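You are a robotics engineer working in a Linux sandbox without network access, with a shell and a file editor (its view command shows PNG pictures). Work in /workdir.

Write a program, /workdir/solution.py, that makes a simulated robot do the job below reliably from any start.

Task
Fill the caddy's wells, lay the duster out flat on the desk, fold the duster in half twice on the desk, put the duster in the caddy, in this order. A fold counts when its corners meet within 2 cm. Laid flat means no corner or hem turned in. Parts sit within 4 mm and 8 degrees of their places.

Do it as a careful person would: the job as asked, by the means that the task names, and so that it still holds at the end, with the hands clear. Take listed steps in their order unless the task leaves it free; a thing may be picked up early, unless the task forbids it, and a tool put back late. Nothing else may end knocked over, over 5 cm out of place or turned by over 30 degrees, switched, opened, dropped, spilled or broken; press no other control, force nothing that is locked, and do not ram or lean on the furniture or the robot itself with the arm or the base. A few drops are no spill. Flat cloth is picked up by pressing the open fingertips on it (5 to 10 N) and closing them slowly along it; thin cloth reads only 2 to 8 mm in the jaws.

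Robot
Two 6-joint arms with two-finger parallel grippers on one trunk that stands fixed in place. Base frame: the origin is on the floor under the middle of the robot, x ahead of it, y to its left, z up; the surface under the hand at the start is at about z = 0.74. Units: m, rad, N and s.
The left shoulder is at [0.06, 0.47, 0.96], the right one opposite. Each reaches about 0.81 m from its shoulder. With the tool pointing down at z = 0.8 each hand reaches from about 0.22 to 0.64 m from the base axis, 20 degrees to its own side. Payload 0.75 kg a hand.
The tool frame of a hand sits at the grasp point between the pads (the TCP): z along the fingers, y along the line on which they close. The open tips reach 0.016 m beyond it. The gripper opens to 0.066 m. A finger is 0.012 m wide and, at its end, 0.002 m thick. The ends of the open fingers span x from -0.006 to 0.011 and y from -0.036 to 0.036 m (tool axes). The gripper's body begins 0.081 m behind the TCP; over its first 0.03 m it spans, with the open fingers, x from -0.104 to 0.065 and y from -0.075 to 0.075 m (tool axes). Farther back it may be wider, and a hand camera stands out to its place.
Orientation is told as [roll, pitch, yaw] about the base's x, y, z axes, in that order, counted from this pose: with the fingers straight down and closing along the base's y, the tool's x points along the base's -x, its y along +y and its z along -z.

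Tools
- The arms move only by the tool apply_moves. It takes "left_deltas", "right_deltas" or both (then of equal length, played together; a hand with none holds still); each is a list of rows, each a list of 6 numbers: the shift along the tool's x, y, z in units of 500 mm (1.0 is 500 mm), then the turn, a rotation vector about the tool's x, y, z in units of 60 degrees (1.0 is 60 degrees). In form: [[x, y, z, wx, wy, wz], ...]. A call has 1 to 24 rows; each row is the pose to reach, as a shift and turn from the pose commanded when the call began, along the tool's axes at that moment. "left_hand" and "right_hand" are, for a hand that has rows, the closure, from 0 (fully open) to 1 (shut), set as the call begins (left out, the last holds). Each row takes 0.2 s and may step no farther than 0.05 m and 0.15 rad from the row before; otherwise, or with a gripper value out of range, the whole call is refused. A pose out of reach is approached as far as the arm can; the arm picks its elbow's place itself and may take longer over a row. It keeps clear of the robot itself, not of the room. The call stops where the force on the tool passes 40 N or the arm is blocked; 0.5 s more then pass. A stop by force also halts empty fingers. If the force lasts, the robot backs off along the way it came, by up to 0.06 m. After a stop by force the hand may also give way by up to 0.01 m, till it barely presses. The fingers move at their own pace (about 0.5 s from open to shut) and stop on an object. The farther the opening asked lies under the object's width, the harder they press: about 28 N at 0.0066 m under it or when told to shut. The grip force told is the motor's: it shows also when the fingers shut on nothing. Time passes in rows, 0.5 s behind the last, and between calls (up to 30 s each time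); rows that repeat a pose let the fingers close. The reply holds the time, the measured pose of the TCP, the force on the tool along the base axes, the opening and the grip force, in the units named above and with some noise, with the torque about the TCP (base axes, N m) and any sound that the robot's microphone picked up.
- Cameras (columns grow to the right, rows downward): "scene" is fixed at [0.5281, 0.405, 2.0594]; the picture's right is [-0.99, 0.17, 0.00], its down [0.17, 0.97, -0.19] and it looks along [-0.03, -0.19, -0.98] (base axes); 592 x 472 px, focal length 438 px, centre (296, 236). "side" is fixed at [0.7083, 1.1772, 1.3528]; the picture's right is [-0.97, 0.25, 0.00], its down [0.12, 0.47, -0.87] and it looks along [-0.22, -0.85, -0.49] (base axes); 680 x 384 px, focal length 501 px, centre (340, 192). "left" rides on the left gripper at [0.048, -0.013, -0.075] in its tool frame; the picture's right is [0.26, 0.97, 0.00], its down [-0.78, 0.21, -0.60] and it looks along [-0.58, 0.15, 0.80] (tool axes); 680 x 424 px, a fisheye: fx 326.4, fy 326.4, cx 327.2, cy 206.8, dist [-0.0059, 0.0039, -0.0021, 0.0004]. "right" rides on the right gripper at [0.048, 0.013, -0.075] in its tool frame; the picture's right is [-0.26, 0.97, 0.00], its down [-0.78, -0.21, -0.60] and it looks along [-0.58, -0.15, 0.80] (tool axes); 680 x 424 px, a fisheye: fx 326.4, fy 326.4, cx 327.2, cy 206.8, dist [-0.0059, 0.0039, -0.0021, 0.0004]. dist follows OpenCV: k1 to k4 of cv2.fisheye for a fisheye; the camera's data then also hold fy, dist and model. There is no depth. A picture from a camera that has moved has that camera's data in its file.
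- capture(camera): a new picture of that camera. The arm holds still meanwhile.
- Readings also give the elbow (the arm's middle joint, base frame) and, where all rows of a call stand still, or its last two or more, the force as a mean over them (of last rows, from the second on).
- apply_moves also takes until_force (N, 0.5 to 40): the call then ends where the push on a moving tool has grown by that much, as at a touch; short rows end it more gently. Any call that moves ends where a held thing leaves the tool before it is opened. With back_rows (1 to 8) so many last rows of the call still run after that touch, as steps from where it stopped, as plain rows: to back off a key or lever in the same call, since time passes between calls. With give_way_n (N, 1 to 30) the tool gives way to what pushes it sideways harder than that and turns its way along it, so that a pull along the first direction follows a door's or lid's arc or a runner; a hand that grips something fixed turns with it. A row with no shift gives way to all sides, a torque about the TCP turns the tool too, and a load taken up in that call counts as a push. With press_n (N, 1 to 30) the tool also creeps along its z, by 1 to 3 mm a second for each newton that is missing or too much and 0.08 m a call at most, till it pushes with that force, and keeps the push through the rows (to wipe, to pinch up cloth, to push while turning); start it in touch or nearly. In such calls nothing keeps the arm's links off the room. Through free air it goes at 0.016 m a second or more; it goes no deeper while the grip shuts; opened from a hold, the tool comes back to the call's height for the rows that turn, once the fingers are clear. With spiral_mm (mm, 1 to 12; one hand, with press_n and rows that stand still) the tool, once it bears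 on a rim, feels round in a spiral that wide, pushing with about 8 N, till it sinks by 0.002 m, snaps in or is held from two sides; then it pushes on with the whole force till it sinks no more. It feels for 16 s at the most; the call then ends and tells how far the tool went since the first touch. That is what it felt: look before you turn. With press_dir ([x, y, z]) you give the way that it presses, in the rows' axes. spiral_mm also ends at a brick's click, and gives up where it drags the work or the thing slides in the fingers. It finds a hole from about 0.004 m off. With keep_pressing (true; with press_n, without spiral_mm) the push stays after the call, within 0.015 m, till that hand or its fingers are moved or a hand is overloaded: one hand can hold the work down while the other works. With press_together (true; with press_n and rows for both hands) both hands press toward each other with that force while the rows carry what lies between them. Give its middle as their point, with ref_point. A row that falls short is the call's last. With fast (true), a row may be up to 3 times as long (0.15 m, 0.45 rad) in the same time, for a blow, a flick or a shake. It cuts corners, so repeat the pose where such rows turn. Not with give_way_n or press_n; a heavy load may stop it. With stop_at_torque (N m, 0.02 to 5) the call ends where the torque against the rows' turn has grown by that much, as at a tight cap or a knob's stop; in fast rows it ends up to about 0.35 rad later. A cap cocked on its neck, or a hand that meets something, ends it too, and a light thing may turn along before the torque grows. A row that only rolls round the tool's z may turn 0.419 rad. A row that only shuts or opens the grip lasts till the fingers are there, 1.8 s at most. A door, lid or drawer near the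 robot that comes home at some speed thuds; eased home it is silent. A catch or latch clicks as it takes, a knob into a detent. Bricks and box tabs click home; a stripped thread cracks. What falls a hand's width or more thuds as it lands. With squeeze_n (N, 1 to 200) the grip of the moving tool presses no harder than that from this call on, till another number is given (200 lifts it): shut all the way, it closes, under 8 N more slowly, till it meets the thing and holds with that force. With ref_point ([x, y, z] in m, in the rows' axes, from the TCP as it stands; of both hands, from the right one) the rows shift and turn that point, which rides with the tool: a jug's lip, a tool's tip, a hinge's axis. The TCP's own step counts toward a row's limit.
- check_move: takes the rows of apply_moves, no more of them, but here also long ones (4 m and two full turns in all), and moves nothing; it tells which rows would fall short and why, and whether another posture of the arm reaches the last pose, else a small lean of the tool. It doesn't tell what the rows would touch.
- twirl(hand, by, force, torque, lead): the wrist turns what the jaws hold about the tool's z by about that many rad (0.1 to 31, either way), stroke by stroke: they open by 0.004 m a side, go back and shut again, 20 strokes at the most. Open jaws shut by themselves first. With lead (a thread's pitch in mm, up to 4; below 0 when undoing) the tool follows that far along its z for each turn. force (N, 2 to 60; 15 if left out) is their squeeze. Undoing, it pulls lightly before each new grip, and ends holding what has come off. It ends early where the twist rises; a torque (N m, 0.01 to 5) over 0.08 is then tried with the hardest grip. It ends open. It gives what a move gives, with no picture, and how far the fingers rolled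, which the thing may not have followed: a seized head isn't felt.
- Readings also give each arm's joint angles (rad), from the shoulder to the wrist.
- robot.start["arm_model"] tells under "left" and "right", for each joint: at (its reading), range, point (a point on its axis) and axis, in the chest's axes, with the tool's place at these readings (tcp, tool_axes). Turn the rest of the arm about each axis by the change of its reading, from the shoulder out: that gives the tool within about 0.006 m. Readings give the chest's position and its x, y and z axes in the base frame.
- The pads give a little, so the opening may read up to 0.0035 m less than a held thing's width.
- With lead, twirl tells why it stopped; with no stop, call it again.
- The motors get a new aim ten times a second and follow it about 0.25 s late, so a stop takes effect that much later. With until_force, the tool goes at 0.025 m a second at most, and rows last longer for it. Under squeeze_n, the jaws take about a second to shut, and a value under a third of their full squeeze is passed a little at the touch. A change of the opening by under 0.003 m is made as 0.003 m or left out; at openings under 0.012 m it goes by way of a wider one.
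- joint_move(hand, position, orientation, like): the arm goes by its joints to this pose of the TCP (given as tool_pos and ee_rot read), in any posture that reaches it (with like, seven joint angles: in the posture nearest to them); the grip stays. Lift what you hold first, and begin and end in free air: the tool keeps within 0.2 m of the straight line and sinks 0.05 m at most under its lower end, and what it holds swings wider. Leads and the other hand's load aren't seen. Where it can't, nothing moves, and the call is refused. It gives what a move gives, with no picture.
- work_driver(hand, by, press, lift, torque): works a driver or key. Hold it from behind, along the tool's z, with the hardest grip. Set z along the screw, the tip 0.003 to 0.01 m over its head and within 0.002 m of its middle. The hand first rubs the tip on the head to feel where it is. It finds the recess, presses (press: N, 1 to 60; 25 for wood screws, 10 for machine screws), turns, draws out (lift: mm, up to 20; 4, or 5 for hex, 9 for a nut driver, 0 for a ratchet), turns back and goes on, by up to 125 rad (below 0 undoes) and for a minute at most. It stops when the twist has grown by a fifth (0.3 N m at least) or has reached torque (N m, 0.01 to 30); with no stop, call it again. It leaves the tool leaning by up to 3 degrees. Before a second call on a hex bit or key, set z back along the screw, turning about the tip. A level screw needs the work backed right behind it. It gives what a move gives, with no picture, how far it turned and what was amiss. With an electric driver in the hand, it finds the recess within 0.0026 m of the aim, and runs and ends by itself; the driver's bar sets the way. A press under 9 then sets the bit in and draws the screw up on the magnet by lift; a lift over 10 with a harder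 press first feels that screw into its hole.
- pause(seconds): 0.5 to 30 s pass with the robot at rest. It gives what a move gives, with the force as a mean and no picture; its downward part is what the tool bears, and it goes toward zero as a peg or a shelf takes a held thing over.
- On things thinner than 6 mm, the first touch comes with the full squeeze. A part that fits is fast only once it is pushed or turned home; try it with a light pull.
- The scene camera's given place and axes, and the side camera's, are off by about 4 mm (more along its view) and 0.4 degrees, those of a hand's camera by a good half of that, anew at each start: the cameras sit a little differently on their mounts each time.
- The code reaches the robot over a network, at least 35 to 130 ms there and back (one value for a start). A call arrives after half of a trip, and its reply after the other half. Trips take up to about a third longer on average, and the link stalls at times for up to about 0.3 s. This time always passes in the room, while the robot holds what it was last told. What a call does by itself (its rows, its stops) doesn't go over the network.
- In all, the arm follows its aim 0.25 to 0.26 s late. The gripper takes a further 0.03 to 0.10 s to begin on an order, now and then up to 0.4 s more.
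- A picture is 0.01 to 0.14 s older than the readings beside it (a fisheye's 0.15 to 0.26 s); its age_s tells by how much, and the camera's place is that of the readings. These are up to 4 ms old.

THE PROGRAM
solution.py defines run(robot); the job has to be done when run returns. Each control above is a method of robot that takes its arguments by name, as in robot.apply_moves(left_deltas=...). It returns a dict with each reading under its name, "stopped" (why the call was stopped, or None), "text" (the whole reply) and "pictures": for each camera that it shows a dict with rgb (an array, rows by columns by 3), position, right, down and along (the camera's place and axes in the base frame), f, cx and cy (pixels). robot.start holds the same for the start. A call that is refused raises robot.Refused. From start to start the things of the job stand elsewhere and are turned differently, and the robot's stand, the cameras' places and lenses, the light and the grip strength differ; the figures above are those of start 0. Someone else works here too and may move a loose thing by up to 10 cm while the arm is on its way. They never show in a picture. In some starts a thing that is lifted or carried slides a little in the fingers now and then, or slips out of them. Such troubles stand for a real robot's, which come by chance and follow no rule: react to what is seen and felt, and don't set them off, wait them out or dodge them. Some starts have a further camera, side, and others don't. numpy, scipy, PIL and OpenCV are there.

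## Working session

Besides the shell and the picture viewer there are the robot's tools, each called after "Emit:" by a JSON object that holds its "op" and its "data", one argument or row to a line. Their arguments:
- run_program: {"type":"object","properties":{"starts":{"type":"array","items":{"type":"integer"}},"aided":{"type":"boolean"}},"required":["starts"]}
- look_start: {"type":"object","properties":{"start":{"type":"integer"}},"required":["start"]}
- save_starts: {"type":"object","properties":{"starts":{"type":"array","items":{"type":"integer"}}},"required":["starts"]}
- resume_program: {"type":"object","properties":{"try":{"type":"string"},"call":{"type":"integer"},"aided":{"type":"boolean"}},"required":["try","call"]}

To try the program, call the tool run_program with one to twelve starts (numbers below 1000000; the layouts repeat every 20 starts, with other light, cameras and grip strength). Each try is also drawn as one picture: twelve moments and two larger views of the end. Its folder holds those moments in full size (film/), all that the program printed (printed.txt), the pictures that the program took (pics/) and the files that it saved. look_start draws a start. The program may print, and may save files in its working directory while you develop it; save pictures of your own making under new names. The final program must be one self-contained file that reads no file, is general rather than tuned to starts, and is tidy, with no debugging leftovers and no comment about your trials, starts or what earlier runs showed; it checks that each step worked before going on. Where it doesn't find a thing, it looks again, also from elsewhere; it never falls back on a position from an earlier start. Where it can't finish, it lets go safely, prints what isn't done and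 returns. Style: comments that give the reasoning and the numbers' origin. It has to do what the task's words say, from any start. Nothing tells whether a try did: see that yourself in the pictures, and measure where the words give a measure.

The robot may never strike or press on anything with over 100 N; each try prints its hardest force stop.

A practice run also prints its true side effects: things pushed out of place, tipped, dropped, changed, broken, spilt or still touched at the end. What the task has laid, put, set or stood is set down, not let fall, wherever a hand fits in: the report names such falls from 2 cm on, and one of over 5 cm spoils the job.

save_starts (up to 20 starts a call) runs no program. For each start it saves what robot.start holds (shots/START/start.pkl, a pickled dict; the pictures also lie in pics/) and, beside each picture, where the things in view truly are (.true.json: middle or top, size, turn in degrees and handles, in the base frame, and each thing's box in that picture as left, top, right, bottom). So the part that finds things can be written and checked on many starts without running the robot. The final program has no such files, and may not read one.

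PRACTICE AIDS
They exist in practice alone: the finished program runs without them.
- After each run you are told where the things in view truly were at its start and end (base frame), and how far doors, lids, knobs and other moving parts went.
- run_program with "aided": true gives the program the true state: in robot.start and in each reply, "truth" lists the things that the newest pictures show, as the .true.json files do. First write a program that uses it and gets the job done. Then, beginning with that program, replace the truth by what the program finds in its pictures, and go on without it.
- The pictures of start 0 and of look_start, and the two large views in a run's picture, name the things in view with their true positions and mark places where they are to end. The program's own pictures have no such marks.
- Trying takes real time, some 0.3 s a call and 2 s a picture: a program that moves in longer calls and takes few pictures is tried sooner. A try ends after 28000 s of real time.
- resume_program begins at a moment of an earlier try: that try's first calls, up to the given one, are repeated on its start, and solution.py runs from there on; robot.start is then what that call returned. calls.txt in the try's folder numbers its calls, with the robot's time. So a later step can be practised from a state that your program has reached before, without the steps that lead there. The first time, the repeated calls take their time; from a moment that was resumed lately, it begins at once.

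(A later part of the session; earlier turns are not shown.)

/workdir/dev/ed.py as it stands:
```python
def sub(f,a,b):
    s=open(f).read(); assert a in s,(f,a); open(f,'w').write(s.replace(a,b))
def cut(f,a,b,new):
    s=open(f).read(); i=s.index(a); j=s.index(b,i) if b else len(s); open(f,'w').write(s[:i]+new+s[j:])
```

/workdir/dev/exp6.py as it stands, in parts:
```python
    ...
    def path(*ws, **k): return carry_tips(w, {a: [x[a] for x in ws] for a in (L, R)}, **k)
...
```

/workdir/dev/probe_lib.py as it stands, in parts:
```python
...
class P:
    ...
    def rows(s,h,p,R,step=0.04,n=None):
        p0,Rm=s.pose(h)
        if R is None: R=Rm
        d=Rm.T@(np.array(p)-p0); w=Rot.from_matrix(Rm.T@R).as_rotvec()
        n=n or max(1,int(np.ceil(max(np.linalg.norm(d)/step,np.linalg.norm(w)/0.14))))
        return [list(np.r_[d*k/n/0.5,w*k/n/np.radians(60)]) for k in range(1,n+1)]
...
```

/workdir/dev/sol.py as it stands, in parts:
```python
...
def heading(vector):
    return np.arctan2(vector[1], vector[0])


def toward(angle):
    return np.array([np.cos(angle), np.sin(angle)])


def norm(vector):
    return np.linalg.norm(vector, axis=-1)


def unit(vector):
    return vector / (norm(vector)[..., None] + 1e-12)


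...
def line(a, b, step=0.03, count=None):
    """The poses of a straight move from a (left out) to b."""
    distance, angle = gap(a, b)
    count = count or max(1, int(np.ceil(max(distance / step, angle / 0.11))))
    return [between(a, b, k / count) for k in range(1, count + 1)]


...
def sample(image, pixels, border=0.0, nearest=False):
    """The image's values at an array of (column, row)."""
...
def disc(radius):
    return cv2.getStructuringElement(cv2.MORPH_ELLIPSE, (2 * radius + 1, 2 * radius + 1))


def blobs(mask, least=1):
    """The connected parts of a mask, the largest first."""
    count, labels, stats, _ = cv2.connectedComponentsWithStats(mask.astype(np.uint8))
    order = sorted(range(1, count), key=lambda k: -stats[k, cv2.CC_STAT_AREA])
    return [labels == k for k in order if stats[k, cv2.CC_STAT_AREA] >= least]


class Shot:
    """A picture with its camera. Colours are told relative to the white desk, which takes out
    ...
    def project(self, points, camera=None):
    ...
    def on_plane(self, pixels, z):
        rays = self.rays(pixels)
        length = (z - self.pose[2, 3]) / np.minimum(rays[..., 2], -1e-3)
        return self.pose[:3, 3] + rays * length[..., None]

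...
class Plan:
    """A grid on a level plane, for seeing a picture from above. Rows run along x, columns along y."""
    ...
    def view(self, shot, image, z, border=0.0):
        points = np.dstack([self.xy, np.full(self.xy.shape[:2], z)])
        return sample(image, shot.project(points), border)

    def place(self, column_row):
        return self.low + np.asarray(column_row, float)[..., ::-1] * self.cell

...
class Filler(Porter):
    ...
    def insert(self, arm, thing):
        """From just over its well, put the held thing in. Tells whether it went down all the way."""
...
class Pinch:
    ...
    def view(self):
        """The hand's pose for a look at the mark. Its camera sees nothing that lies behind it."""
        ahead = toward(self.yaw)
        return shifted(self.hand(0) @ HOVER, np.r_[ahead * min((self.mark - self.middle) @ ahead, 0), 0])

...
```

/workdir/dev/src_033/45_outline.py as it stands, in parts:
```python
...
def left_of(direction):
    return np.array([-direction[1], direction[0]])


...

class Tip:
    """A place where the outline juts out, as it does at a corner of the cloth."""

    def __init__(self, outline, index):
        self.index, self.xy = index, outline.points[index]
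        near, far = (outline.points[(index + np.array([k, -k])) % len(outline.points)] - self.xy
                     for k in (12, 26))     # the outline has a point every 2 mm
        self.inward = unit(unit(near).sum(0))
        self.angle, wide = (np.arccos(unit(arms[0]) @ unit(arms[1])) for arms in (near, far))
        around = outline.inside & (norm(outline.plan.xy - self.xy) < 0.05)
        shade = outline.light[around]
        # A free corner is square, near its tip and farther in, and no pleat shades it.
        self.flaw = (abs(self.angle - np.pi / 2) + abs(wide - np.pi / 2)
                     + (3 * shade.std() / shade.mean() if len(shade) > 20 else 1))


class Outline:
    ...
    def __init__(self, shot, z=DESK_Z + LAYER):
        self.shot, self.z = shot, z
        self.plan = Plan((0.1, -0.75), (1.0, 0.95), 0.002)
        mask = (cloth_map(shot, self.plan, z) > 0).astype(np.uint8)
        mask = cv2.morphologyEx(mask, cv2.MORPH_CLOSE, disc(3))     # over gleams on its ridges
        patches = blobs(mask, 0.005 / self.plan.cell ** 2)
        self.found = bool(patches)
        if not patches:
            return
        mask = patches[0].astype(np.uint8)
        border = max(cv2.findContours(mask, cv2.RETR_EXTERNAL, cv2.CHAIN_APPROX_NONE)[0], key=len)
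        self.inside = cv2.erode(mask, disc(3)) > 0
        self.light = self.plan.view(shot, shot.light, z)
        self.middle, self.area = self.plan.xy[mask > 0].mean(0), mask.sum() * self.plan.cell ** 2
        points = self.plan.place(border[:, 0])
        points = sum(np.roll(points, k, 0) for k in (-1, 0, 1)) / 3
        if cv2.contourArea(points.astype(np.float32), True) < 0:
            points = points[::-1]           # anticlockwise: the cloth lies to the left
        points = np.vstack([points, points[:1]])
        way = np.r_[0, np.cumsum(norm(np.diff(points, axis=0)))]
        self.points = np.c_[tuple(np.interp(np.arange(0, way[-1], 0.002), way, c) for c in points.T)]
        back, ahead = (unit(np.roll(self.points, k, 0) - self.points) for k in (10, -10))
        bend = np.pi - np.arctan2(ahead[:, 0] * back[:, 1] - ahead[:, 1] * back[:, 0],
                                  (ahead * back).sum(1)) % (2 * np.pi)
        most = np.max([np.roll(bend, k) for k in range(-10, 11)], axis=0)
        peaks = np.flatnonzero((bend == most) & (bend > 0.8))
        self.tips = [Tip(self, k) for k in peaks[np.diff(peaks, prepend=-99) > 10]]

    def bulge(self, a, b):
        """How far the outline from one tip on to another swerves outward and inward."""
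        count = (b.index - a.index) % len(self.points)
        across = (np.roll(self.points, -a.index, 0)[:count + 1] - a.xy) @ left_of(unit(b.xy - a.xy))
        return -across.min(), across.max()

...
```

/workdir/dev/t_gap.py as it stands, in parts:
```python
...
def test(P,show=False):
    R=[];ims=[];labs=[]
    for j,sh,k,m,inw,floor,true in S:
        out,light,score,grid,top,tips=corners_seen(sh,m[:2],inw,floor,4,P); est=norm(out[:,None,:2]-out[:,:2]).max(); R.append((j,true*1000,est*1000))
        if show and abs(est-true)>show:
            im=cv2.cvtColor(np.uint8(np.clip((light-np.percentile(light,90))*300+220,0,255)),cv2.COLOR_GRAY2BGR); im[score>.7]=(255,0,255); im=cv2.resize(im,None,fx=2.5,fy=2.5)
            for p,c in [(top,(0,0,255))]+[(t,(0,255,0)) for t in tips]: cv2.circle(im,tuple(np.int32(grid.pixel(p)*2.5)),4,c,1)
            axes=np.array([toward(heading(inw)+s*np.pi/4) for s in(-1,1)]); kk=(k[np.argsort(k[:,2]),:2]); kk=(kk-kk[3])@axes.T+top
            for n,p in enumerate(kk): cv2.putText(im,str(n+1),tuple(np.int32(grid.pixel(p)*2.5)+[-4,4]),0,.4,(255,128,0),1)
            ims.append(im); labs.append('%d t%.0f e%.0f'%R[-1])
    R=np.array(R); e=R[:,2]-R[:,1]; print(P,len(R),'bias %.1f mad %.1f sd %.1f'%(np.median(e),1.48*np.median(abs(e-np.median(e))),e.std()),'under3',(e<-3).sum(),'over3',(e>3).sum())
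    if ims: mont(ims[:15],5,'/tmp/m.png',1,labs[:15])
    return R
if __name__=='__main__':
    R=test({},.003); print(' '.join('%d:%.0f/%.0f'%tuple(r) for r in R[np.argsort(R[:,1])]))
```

View /tmp/m.png

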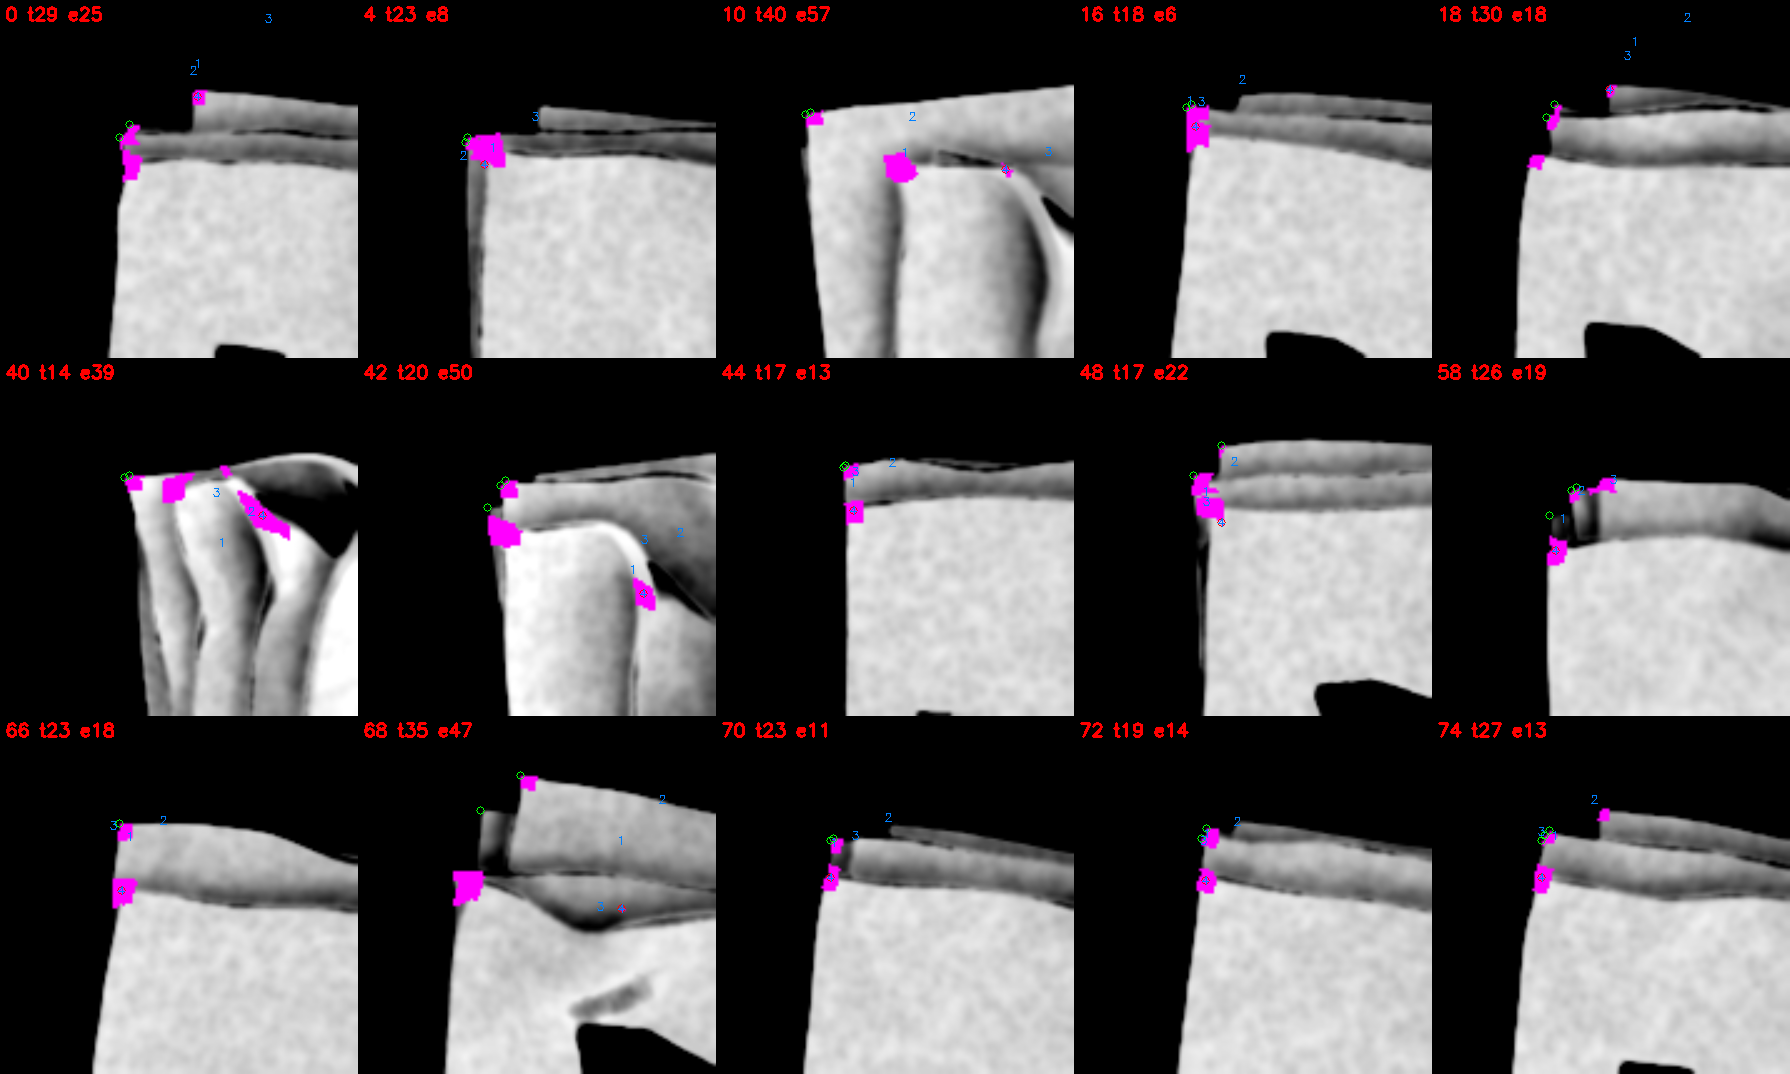

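```bash
cd /workdir/dev; cat > gap0.py <<'EOF'
def corners_seen(shot, corner, inward, floor, layers, P={}):
    cell = 0.0005
    grid = Plan((-0.04, -0.04), (0.06, 0.06), cell)
    axes = np.array([toward(heading(inward) + side * np.pi / 4) for side in (-1, 1)])
    top_z, low_z = floor + layers * 0.0055, floor + 0.008
    pixels = shot.project(np.dstack([corner + grid.xy @ axes, np.full(grid.xy.shape[:2], top_z)]))
    cloth = np.clip((sample(np.where(shot.hidden, 0, shot.yellow).astype(np.float32), pixels) - P.get('y0', 0.15)) / 0.2, 0, 1)
    patches = blobs(cloth > 0.5)
    if not patches:
        return None
    light = np.log(sample(shot.colour.sum(2).astype(np.float32), pixels) + 0.05) + P.get('sil', 2) * cloth
    hems = []
    for axis in (0, 1):
        soft = cv2.GaussianBlur(light, (0, 0), *(P.get('along', 1.5), .5)[::1 - 2 * axis][:1], sigmaY=(P.get('along', 1.5), .5)[1 - axis])
        fall = np.roll(soft, -2, axis) - np.roll(soft, 2, axis)
        steep = (fall > P.get('step', 0.05)) & (fall >= np.maximum(np.roll(fall, 1, axis), np.roll(fall, -1, axis)))
        steep = np.float32(steep | np.roll(steep, 1, axis) | np.roll(steep, -1, axis))
        best = []
        for angle in np.linspace(-0.42, 0.42, 15):
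            kernel = np.zeros((81, 81), np.float32)
            cv2.line(kernel, *[tuple(int(x) for x in np.round(40 + reach * toward(angle))) for reach in (3, P.get('len', 28))], 1)
            best.append(cv2.filter2D(steep, -1, (kernel.T if axis else kernel) / kernel.sum(), borderType=cv2.BORDER_CONSTANT))
        hems.append(np.max(best, 0))
    score = np.minimum(*hems) * cv2.dilate(patches[0].astype(np.uint8), disc(2))
    spots = blobs(score > P.get('least', 0.8) * score.max())
    border = max(cv2.findContours(patches[0].astype(np.uint8), cv2.RETR_EXTERNAL, cv2.CHAIN_APPROX_NONE)[0], key=len)
    points = grid.place(border[:, 0]); points = sum(np.roll(points, k, 0) for k in (-1, 0, 1)) / 3
    if cv2.contourArea(points.astype(np.float32), True) < 0: points = points[::-1]
    n = P.get('arm', 5)
    back, ahead = (unit(np.roll(points, k, 0) - points) for k in (n, -n))
    bend = np.pi - np.arctan2(ahead[:, 0] * back[:, 1] - ahead[:, 1] * back[:, 0], (ahead * back).sum(1)) % (2 * np.pi)
    most = np.max([np.roll(bend, k) for k in range(-n, n + 1)], axis=0)
    tips = points[(bend == most) & (bend > P.get('bend', 0.55)) & (points.max(1) < 0.035) & ((back + ahead).sum(1) > 0) & (points.min(1) < 0.015)]
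    top = max((grid.xy[spot].mean(0) for spot in spots), key=lambda p: cv2.pointPolygonTest(points.astype(np.float32), tuple(map(float, p)), True) + P.get('w', 0) * p.sum() + (0 if not len(tips) else min(norm(tips - p).min(), 0.006)))
    tips = tips[norm(tips - top) > 0.003]
    out = [np.r_[corner + top @ axes, top_z]] + [shot.on_plane(shot.project(np.r_[corner + tip @ axes, top_z][None]), low_z)[0] for tip in tips]
    return np.array(out), light, score, grid, top, tips
EOF
sed -i 's/fx=2.5,fy=2.5/fx=1.8,fy=1.8/; s/pixel(p)\*2.5/pixel(p)*1.8/g; s/score>.7/score>.8/' t_gap.py; sed -i "s/R=test({},.003)/R=test({'w':.5},.003)/" t_gap.py; python3 t_gap.py
```

```text
{'w': 0.5} 81 bias -0.2 mad 1.9 sd 4.0 under3 14 over3 2
111:12/11 124:13/12 117:14/10 96:14/8 52:14/14 123:14/8 30:14/16 20:14/12 115:14/10 40:14/37 131:14/14 116:15/13 97:15/15 133:16/16 34:16/15 94:16/11 104:16/13 120:16/17 119:16/12 106:16/18 112:16/16 125:16/18 86:16/18 130:16/19 107:17/16 26:17/18 129:17/15 134:17/19 28:17/18 48:17/16 101:17/17 110:17/14 44:17/12 122:18/18 100:18/17 16:18/18 105:19/19 72:19/21 99:19/17 121:20/20 32:20/21 56:20/20 14:20/15 132:20/20 103:20/19 42:20/20 126:20/19 22:20/20 102:21/14 82:21/20 38:21/23 108:21/20 113:21/21 127:21/21 46:22/22 118:22/23 98:22/16 92:23/24 114:23/23 54:23/23 66:23/19 4:23/24 6:23/20 128:23/21 70:23/25 64:24/22 90:24/23 80:25/22 36:25/24 76:25/26 95:25/27 58:26/29 62:26/23 60:26/26 74:27/27 50:29/30 0:29/30 18:30/31 88:34/18 68:35/36 10:40/27
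```

View /tmp/m.png

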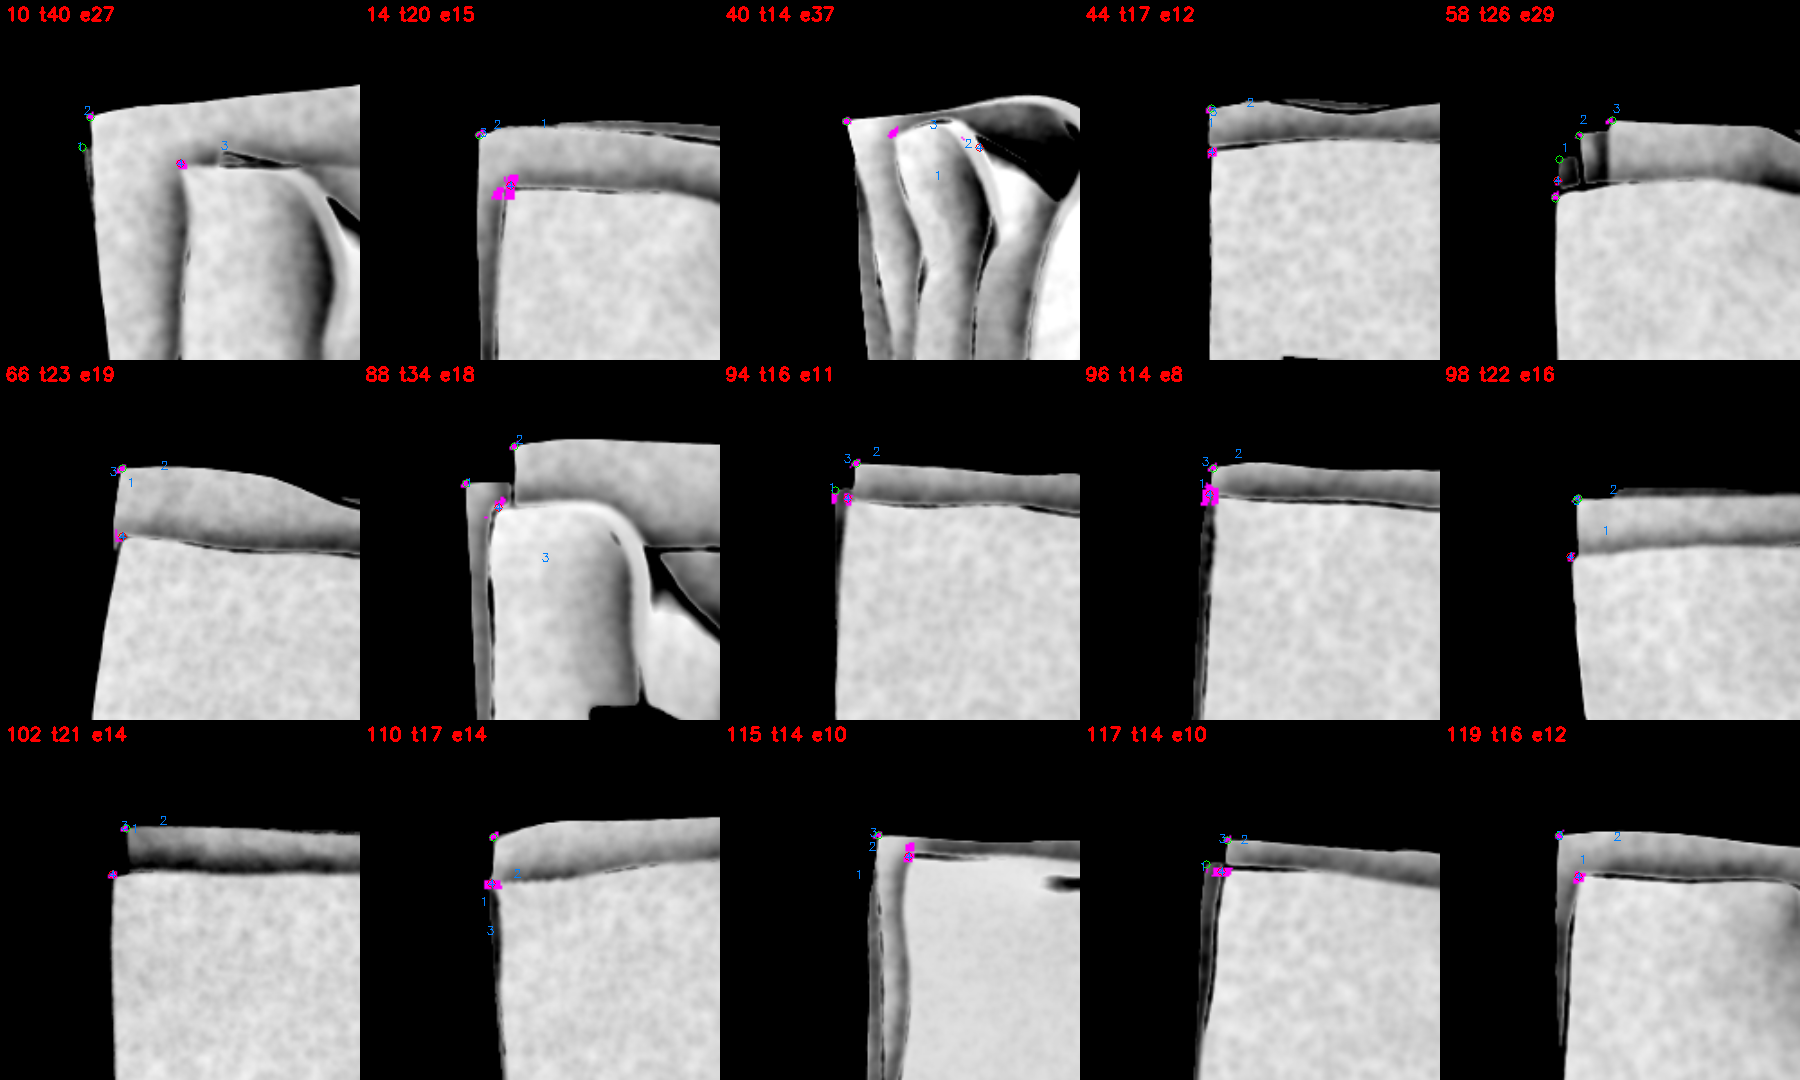

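```bash
cd /workdir/dev; cat t_f4.py; python3 t_f4.py 032 | tail -22; diff src_032/78_fold.py ../src/78_fold.py | grep -A3 -B1 "end = \|STAGGER =\|BITE - 0" | head -30
```

```text
import re,glob,sys,numpy as np,itertools
np.set_printoptions(precision=1,suppress=True,linewidth=200)
P=lambda s:[list(map(int,m.split(','))) for m in re.findall(r'\((-?\d+,-?\d+)\)',s)]
rows=[]
for f in sorted(sum((glob.glob('/workdir/runs/%s*/printed.txt'%a) for a in sys.argv[1:]),[])):
    for l in open(f):
        if ' F1 ok' in l and 'MISS' not in l: f1=np.ravel(P(l)[:2])
        if ' F2 ' in l and 'max' in l and ('VAR' in l or 'STOW' not in l and 'swivel' not in l and 'slide(' in l and l.index('max')<l.index('slide(')): rows.append(np.r_[f1,np.ravel(P(l[l.index('max'):])[:4])])
R=np.array(rows,float); R=R[np.abs(R).max(1)<50]; print(len(R),'F1',R[:,:4].mean(0),R[:,:4].std(0)); print('F2',R[:,4:].mean(0),R[:,4:].std(0))
K=R[:,4:].reshape(-1,4,2); D=(K[:,2]+K[:,3]-K[:,0]-K[:,1])/2; print('D',D.mean(0),D.std(0),'A',(K[:,1]-K[:,0]).mean(0),(K[:,1]-K[:,0]).std(0),'B',(K[:,2]-K[:,3]).mean(0),(K[:,2]-K[:,3]).std(0))
print(np.corrcoef(np.c_[R[:,:4],D].T).round(2))
rng=np.random.default_rng(0); S=rng.multivariate_normal(R.mean(0),np.cov(R.T),20000); n=np.linalg.norm
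def ev(a,s,dx,dy,S=S):
    F=S[:,:4]+[a+.75*s,s,a-.75*s,s]; k=S[:,4:].reshape(-1,4,2).copy()
    A=np.array([a+.75*s,-s]); B=np.array([a-.75*s,s])
    k+=np.array([-A/2,A/2,B/2+[dx,dy],-B/2+[dx,dy]])
    f1=np.maximum(n(F[:,:2],axis=1),n(F[:,2:],axis=1))<=20; d=n(k[:,:,None]-k[:,None],axis=3)
    return f1.mean(),((d[:,0,3]<=20)&(d[:,1,2]<=20)&f1).mean(),((d[:,0,3]<=20)&(d[:,1,2]<=20)&(d[:,0,1]<=20)&(d[:,2,3]<=20)&f1).mean(),((d.max((1,2))<=20)&f1).mean(),(d.max((1,2))<=20).mean(),d.max((1,2)).mean()
print('now',np.round(ev(0,0,0,0),3).tolist())
for s in (-5,-4,-3,-2,-1,0,1):
    b=max(itertools.product((-3,-2,-1,0),(s,),(0,1,2,3),(-3,-2,-1,0,1)),key=lambda p:ev(*p,S=S[:4000])[3]); print(b,np.round(ev(*b),3).tolist())
29 F1 [ 8.9  8.  -5.1 12.4] [3.9 2.9 4.8 3.2]
F2 [-3.2  2.8  5.4 -5.1 -2.4 -4.5  0.1  6.7] [2.2 2.2 3.6 2.4 2.7 3.  4.4 2.7]
D [-2.3  2.3] [4.6 3.8] A [ 8.7 -7.8] [3.9 2.8] B [ -2.5 -11.2] [5.7 4.2]
[[ 1.   0.5  0.5  0.1 -0.4  0.4]
 [ 0.5  1.  -0.3  0.6  0.1  0.3]
 [ 0.5 -0.3  1.  -0.6 -0.5  0.2]
 [ 0.1  0.6 -0.6  1.   0.2  0.2]
 [-0.4  0.1 -0.5  0.2  1.  -0.6]
 [ 0.4  0.3  0.2  0.2 -0.6  1. ]]
now [0.888, 0.873, 0.838, 0.723, 0.798, 17.138]
(-2, -5, 2, -3) [0.989, 0.966, 0.737, 0.707, 0.714, 17.923]
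(-1, -4, 3, -2) [0.986, 0.971, 0.798, 0.756, 0.766, 17.377]
(-1, -3, 3, -2) [0.974, 0.964, 0.841, 0.793, 0.811, 16.88]
(-1, -2, 3, -2) [0.956, 0.948, 0.864, 0.81, 0.842, 16.527]
(-1, -1, 3, -2) [0.926, 0.92, 0.862, 0.806, 0.862, 16.335]
(-1, 0, 3, -2) [0.877, 0.87, 0.834, 0.779, 0.87, 16.318]
(0, 1, 3, -3) [0.821, 0.811, 0.787, 0.727, 0.841, 16.78]
9c9
< STAGGER = 0.0105                            # half of what the second fold's outer layer falls behind
---
> STAGGER = 0.0085                            # the first fold's top half is laid so far to the left
35,38c35,38
<         along = unit(corners[3] - corners[0])
<         pinches = [self.plan_pinch(arm, [(0, Pinch.at_edge(
--
72,73c72,73
<         for reach, marks in ((0.045, [(0.07, 0.08, 0.7)]), (0.015, [(BITE + 0.018, 0.05, 1), (BITE - 0.01, 0.022, 1),
<                                                                     (BITE - 0.01, 0.012, 1)])):
---
>         for reach, marks in ((0.045, [(0.07, 0.08, 0.7)]), (0.015, [(BITE + 0.018, 0.05, 1), (BITE - 0.011, 0.022, 1),
>                                                                     (BITE - 0.011, 0.012, 1)])):
87c87
<         end = goal - way * (END_BITE - 0.0105) + 0.002 * ahead
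---
>         end = goal - way * (END_BITE - 0.0125) + 0.0035 * ahead
239,240c239
<             if self.cloth.area < 0.7 * DUSTER_SIDE ** 2:
<                 self.shake_out()
```

```bash
cd /workdir; python3 - <<'EOF'
import sys; sys.path.insert(0,'dev')
from ed import sub
print(open('dev/ed.py').read())
EOF
cat src/10_geometry.py | sed -n 1,60p
```

```text
def sub(f,a,b):
    s=open(f).read(); assert a in s,(f,a); open(f,'w').write(s.replace(a,b))
def cut(f,a,b,new):
    s=open(f).read(); i=s.index(a); j=s.index(b,i) if b else len(s); open(f,'w').write(s[:i]+new+s[j:])

# ---------------------------------------------------------------------------------------------
# Geometry. Poses are 4 x 4 matrices, lengths are in m, angles in rad.
# ---------------------------------------------------------------------------------------------
UP = np.array([0.0, 0.0, 1.0])
DOWN_AXES = np.diag([-1.0, 1.0, -1.0])      # the tool's axes at roll = pitch = yaw = 0
DESK_Z = 0.74


class Trouble(Exception):
    """A step can't be done; the text tells which."""


def turn(vector):
    return cv2.Rodrigues(np.asarray(vector, float))[0]


def turn_vector(matrix):
    return Rotation.from_matrix(matrix).as_rotvec()


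def about_z(angle):
    c, s = np.cos(angle), np.sin(angle)
    return np.array([[c, -s, 0], [s, c, 0], [0, 0, 1]])


def about_y(angle):
    c, s = np.cos(angle), np.sin(angle)
    return np.array([[c, 0, s], [0, 1, 0], [-s, 0, c]])


def pose(position, axes=np.eye(3)):
    matrix = np.eye(4)
    matrix[:3, :3], matrix[:3, 3] = axes, position
    return matrix


def nudge(six):
    """The pose of a small shift and rotation vector."""
    return pose(six[:3], turn(six[3:]))


def on_desk(place):
    """The pose of a thing that stands on the desk at (x, y, yaw)."""
    return pose([place[0], place[1], DESK_Z], about_z(place[2]))


def inverse(matrix):
    return pose(-matrix[:3, :3].T @ matrix[:3, 3], matrix[:3, :3].T)


def carry(matrix, points):
    return np.asarray(points, float) @ matrix[:3, :3].T + matrix[:3, 3]


def shifted(matrix, shift):
    return pose(matrix[:3, 3] + shift, matrix[:3, :3])


def tool_axes(yaw, lean=0.0):
    """Fingers down, leaning their tips toward the heading yaw; they close across that heading."""
```

```bash
cd /workdir; python3 - <<'EOF'
import sys; sys.path.insert(0,'dev')
from ed import sub,cut
f='src/45_outline.py'
cut(f,'''        border = max(cv2.findContours(mask, cv2.RETR_EXTERNAL''','''    def bulge(''','''        self.inside = cv2.erode(mask, disc(3)) > 0
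        self.light = self.plan.view(shot, shot.light, z)
        self.middle, self.area = self.plan.xy[mask > 0].mean(0), mask.sum() * self.plan.cell ** 2
        self.points = border_of(self.plan, mask)
        self.tips = [Tip(self, k) for k in left_turns(self.points, 10, 0.8)]

''')
sub(f,'''class Tip:
''','''def border_of(plan, mask):
    """Points a cell apart round a patch, anticlockwise, so that the patch lies to their left."""
    border = max(cv2.findContours(np.uint8(mask), cv2.RETR_EXTERNAL, cv2.CHAIN_APPROX_NONE)[0], key=len)
    points = sum(np.roll(plan.place(border[:, 0]), k, 0) for k in (-1, 0, 1)) / 3
    if cv2.contourArea(points.astype(np.float32), True) < 0:
        points = points[::-1]
    points = np.vstack([points, points[:1]])
    way = np.r_[0, np.cumsum(norm(np.diff(points, axis=0)))]
    return np.c_[tuple(np.interp(np.arange(0, way[-1], plan.cell), way, c) for c in points.T)]


def left_turns(points, span, least):
    """The indices at which a border turns left most sharply, from so many points before to as many after."""
    back, ahead = (unit(np.roll(points, k, 0) - points) for k in (span, -span))
    bend = np.pi - np.arctan2((left_of(ahead.T).T * back).sum(1), (ahead * back).sum(1)) % (2 * np.pi)
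    most = np.max([np.roll(bend, k) for k in range(-span, span + 1)], axis=0)
    peaks = np.flatnonzero((bend == most) & (bend > least))
    return peaks[np.diff(peaks, prepend=-99) > span]


class Tip:
''')
s=open(f).read().rstrip()+'''


def hem_shares(light):
    """For each cell, the share of a hem that runs from it toward higher columns, and that falls
    off in light toward lower rows. It is followed for 14 mm, up to 24 degrees askew."""
    soft = cv2.GaussianBlur(light, (0, 0), 1.5, sigmaY=0.5)
    fall = np.roll(soft, -2, 0) - np.roll(soft, 2, 0)
    steep = (fall > 0.05) & (fall >= np.maximum(np.roll(fall, 1, 0), np.roll(fall, -1, 0)))     # the nap has 0.03
    steep, shares = cv2.dilate(np.float32(steep), np.ones((3, 1))), []
    for angle in np.linspace(-0.42, 0.42, 15):
        ends = (np.round(30 + cells * toward(angle)).astype(int).tolist() for cells in (3, 28))
        kernel = cv2.line(np.zeros((61, 61), np.float32), *ends, 1)
        shares.append(cv2.filter2D(steep, -1, kernel / kernel.sum(), borderType=cv2.BORDER_CONSTANT))
    return np.max(shares, 0)


def corner_gap(shot, corner, inward, floor, layers):
    """How far apart the layers' corners lie, by a hand's picture from above a corner of the pile.
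    It is infinite if the top layer doesn't lie flat there.

    Each layer shades the one below it. The top corner is where two such hems meet with nothing but
    even light inside them; the others show as tips of the outline.
    """
    plan = Plan((-0.04, -0.04), (0.06, 0.06), 0.0005)       # along the pile's two sides
    axes, top_z = np.array([toward(heading(inward) + side * np.pi / 4) for side in (-1, 1)]), floor + layers * 0.0055
    pixels = shot.project(np.dstack([corner + plan.xy @ axes, np.full(plan.xy.shape[:2], top_z)]))
    shown = sample(shot.hidden, pixels, 1, nearest=True) == 0
    cloth = np.clip((sample(np.float32(shot.yellow), pixels) - 0.15) / 0.2, 0, 1) * shown
    patches = blobs(cloth > 0.5, 0.0004 / plan.cell ** 2)
    if not patches:
        return np.inf
    light = np.log(sample(np.float32(shot.colour.sum(2)), pixels) + 0.05) + 2 * cloth
    score = np.minimum(hem_shares(light), hem_shares(light.T).T) * cv2.dilate(np.uint8(patches[0]), disc(2))

    def uneven(spot):
        off = plan.xy - spot
        wedge = shown & (np.abs(norm(off) - 0.024) < 0.021) & (off.min(-1) > 0.42 * off.max(-1))
        return light[wedge].std() if wedge.sum() > 1000 else np.inf

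    top = min((plan.xy[spot].mean(0) for spot in blobs(score >= 0.8 * score.max())), key=uneven)
    points = border_of(plan, patches[0])
    tips = [tip for tip in points[left_turns(points, 5, 0.55)] if tip.max() < 0.035 and tip.min() < 0.015]
    if layers == 4 and tips:                # the first fold leaves a corner about 1 cm in, where it may be hidden
        near = points[np.abs(points[:, 1] - min(tip[1] for tip in tips) - HID) < 0.001]
        tips.append(near[near[:, 0].argmin()])
    places = [corner + top @ axes] + [
        shot.on_plane(shot.project(np.r_[corner + tip @ axes, top_z]), floor + 0.008)[:2]
        for tip in tips if norm(tip - top) > 0.003]
    DBG.update(u=uneven(top), light=light, score=score, plan=plan, top=top, tips=tips)
    return norm(np.array(places)[:, None] - places).max()
HID = 0.009; DBG = {}


'''
open(f,'w').write(s)
EOF
python3 dev/build.py; cd dev; cat > t_gap.py <<'EOF'
import sys,pickle,numpy as np,cv2
sys.path.insert(0,'/workdir/dev'); import sol; from sol import *; from mont import mont
D=pickle.load(open('/workdir/dev/insp.pkl','rb')); rng=np.random.default_rng(0); S=[]
for j,d in enumerate(D):
    k=np.array(d['duster']['own_corners']); m=k.mean(0); e=np.array(d['pic']['position'])-m; true=norm(k[:,None,:2]-k[:,:2]).max()
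    if norm(e[:2])>0.05 or true>.06: continue
    sh=Shot(d['pic'],None); S.append((j,sh,k,m,unit(np.array(d['duster']['centre'][:2])-m[:2]),.745 if k[:,2].min()>.7465 and 'right'==d['cam'] else .74,true))
def test():
    R=[]
    for j,sh,k,m,inw,floor,true in S:
        est=corner_gap(sh,m[:2]-.005*inw,inw,floor,4); R.append((j,true*1000,est*1000,DBG['u']*100))
    R=np.array(R); e=R[:,2]-R[:,1]; print(len(R),'bias %.1f mad %.1f sd %.1f'%(np.median(e),1.48*np.median(abs(e-np.median(e))),e.std()),'under3',(e<-3).sum(),'over3',(e>3).sum())
    return R
R=test(); print(' '.join('%d:%.0f/%.0f/u%.0f'%tuple(r) for r in R[np.argsort(R[:,1])]))
for sol.HID in (.007,.011): test()
EOF
python3 t_gap.py
```

```text
81 bias 0.8 mad 1.9 sd 3.6 under3 3 over3 7
111:12/13/u2 124:13/15/u3 117:14/13/u2 96:14/15/u3 52:14/13/u3 123:14/17/u3 30:14/17/u3 20:14/15/u3 115:14/10/u1 40:14/12/u19 131:14/15/u3 116:15/17/u3 97:15/15/u3 133:16/18/u2 34:16/15/u6 94:16/13/u2 104:16/14/u2 120:16/19/u3 119:16/15/u3 106:16/17/u3 112:16/17/u1 125:16/20/u3 86:16/17/u3 130:16/19/u2 107:17/15/u4 26:17/18/u2 129:17/17/u3 134:17/20/u2 28:17/18/u2 48:17/20/u2 101:17/17/u2 110:17/21/u2 44:17/19/u3 122:18/20/u3 100:18/21/u3 16:18/18/u2 105:19/19/u2 72:19/21/u2 99:19/17/u3 121:20/24/u4 32:20/22/u3 56:20/20/u2 14:20/18/u2 132:20/23/u3 103:20/21/u3 42:20/22/u13 126:20/23/u3 22:20/21/u2 102:21/18/u2 82:21/21/u2 38:21/23/u2 108:21/20/u2 113:21/22/u3 127:21/21/u3 46:22/23/u2 118:22/23/u2 98:22/22/u3 92:23/25/u10 114:23/23/u1 54:23/24/u2 66:23/24/u2 4:23/23/u3 6:23/23/u2 128:23/20/u2 70:23/25/u2 64:24/23/u2 90:24/23/u2 80:25/22/u3 36:25/24/u2 76:25/27/u3 95:25/27/u3 58:26/27/u2 62:26/24/u2 60:26/26/u3 74:27/31/u2 50:29/30/u3 0:29/30/u3 18:30/31/u3 88:34/19/u10 68:35/36/u6 10:40/16/u14
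81 bias 0.4 mad 1.7 sd 3.7 under3 6 over3 2
81 bias 1.5 mad 1.8 sd 3.7 under3 3 over3 17
```

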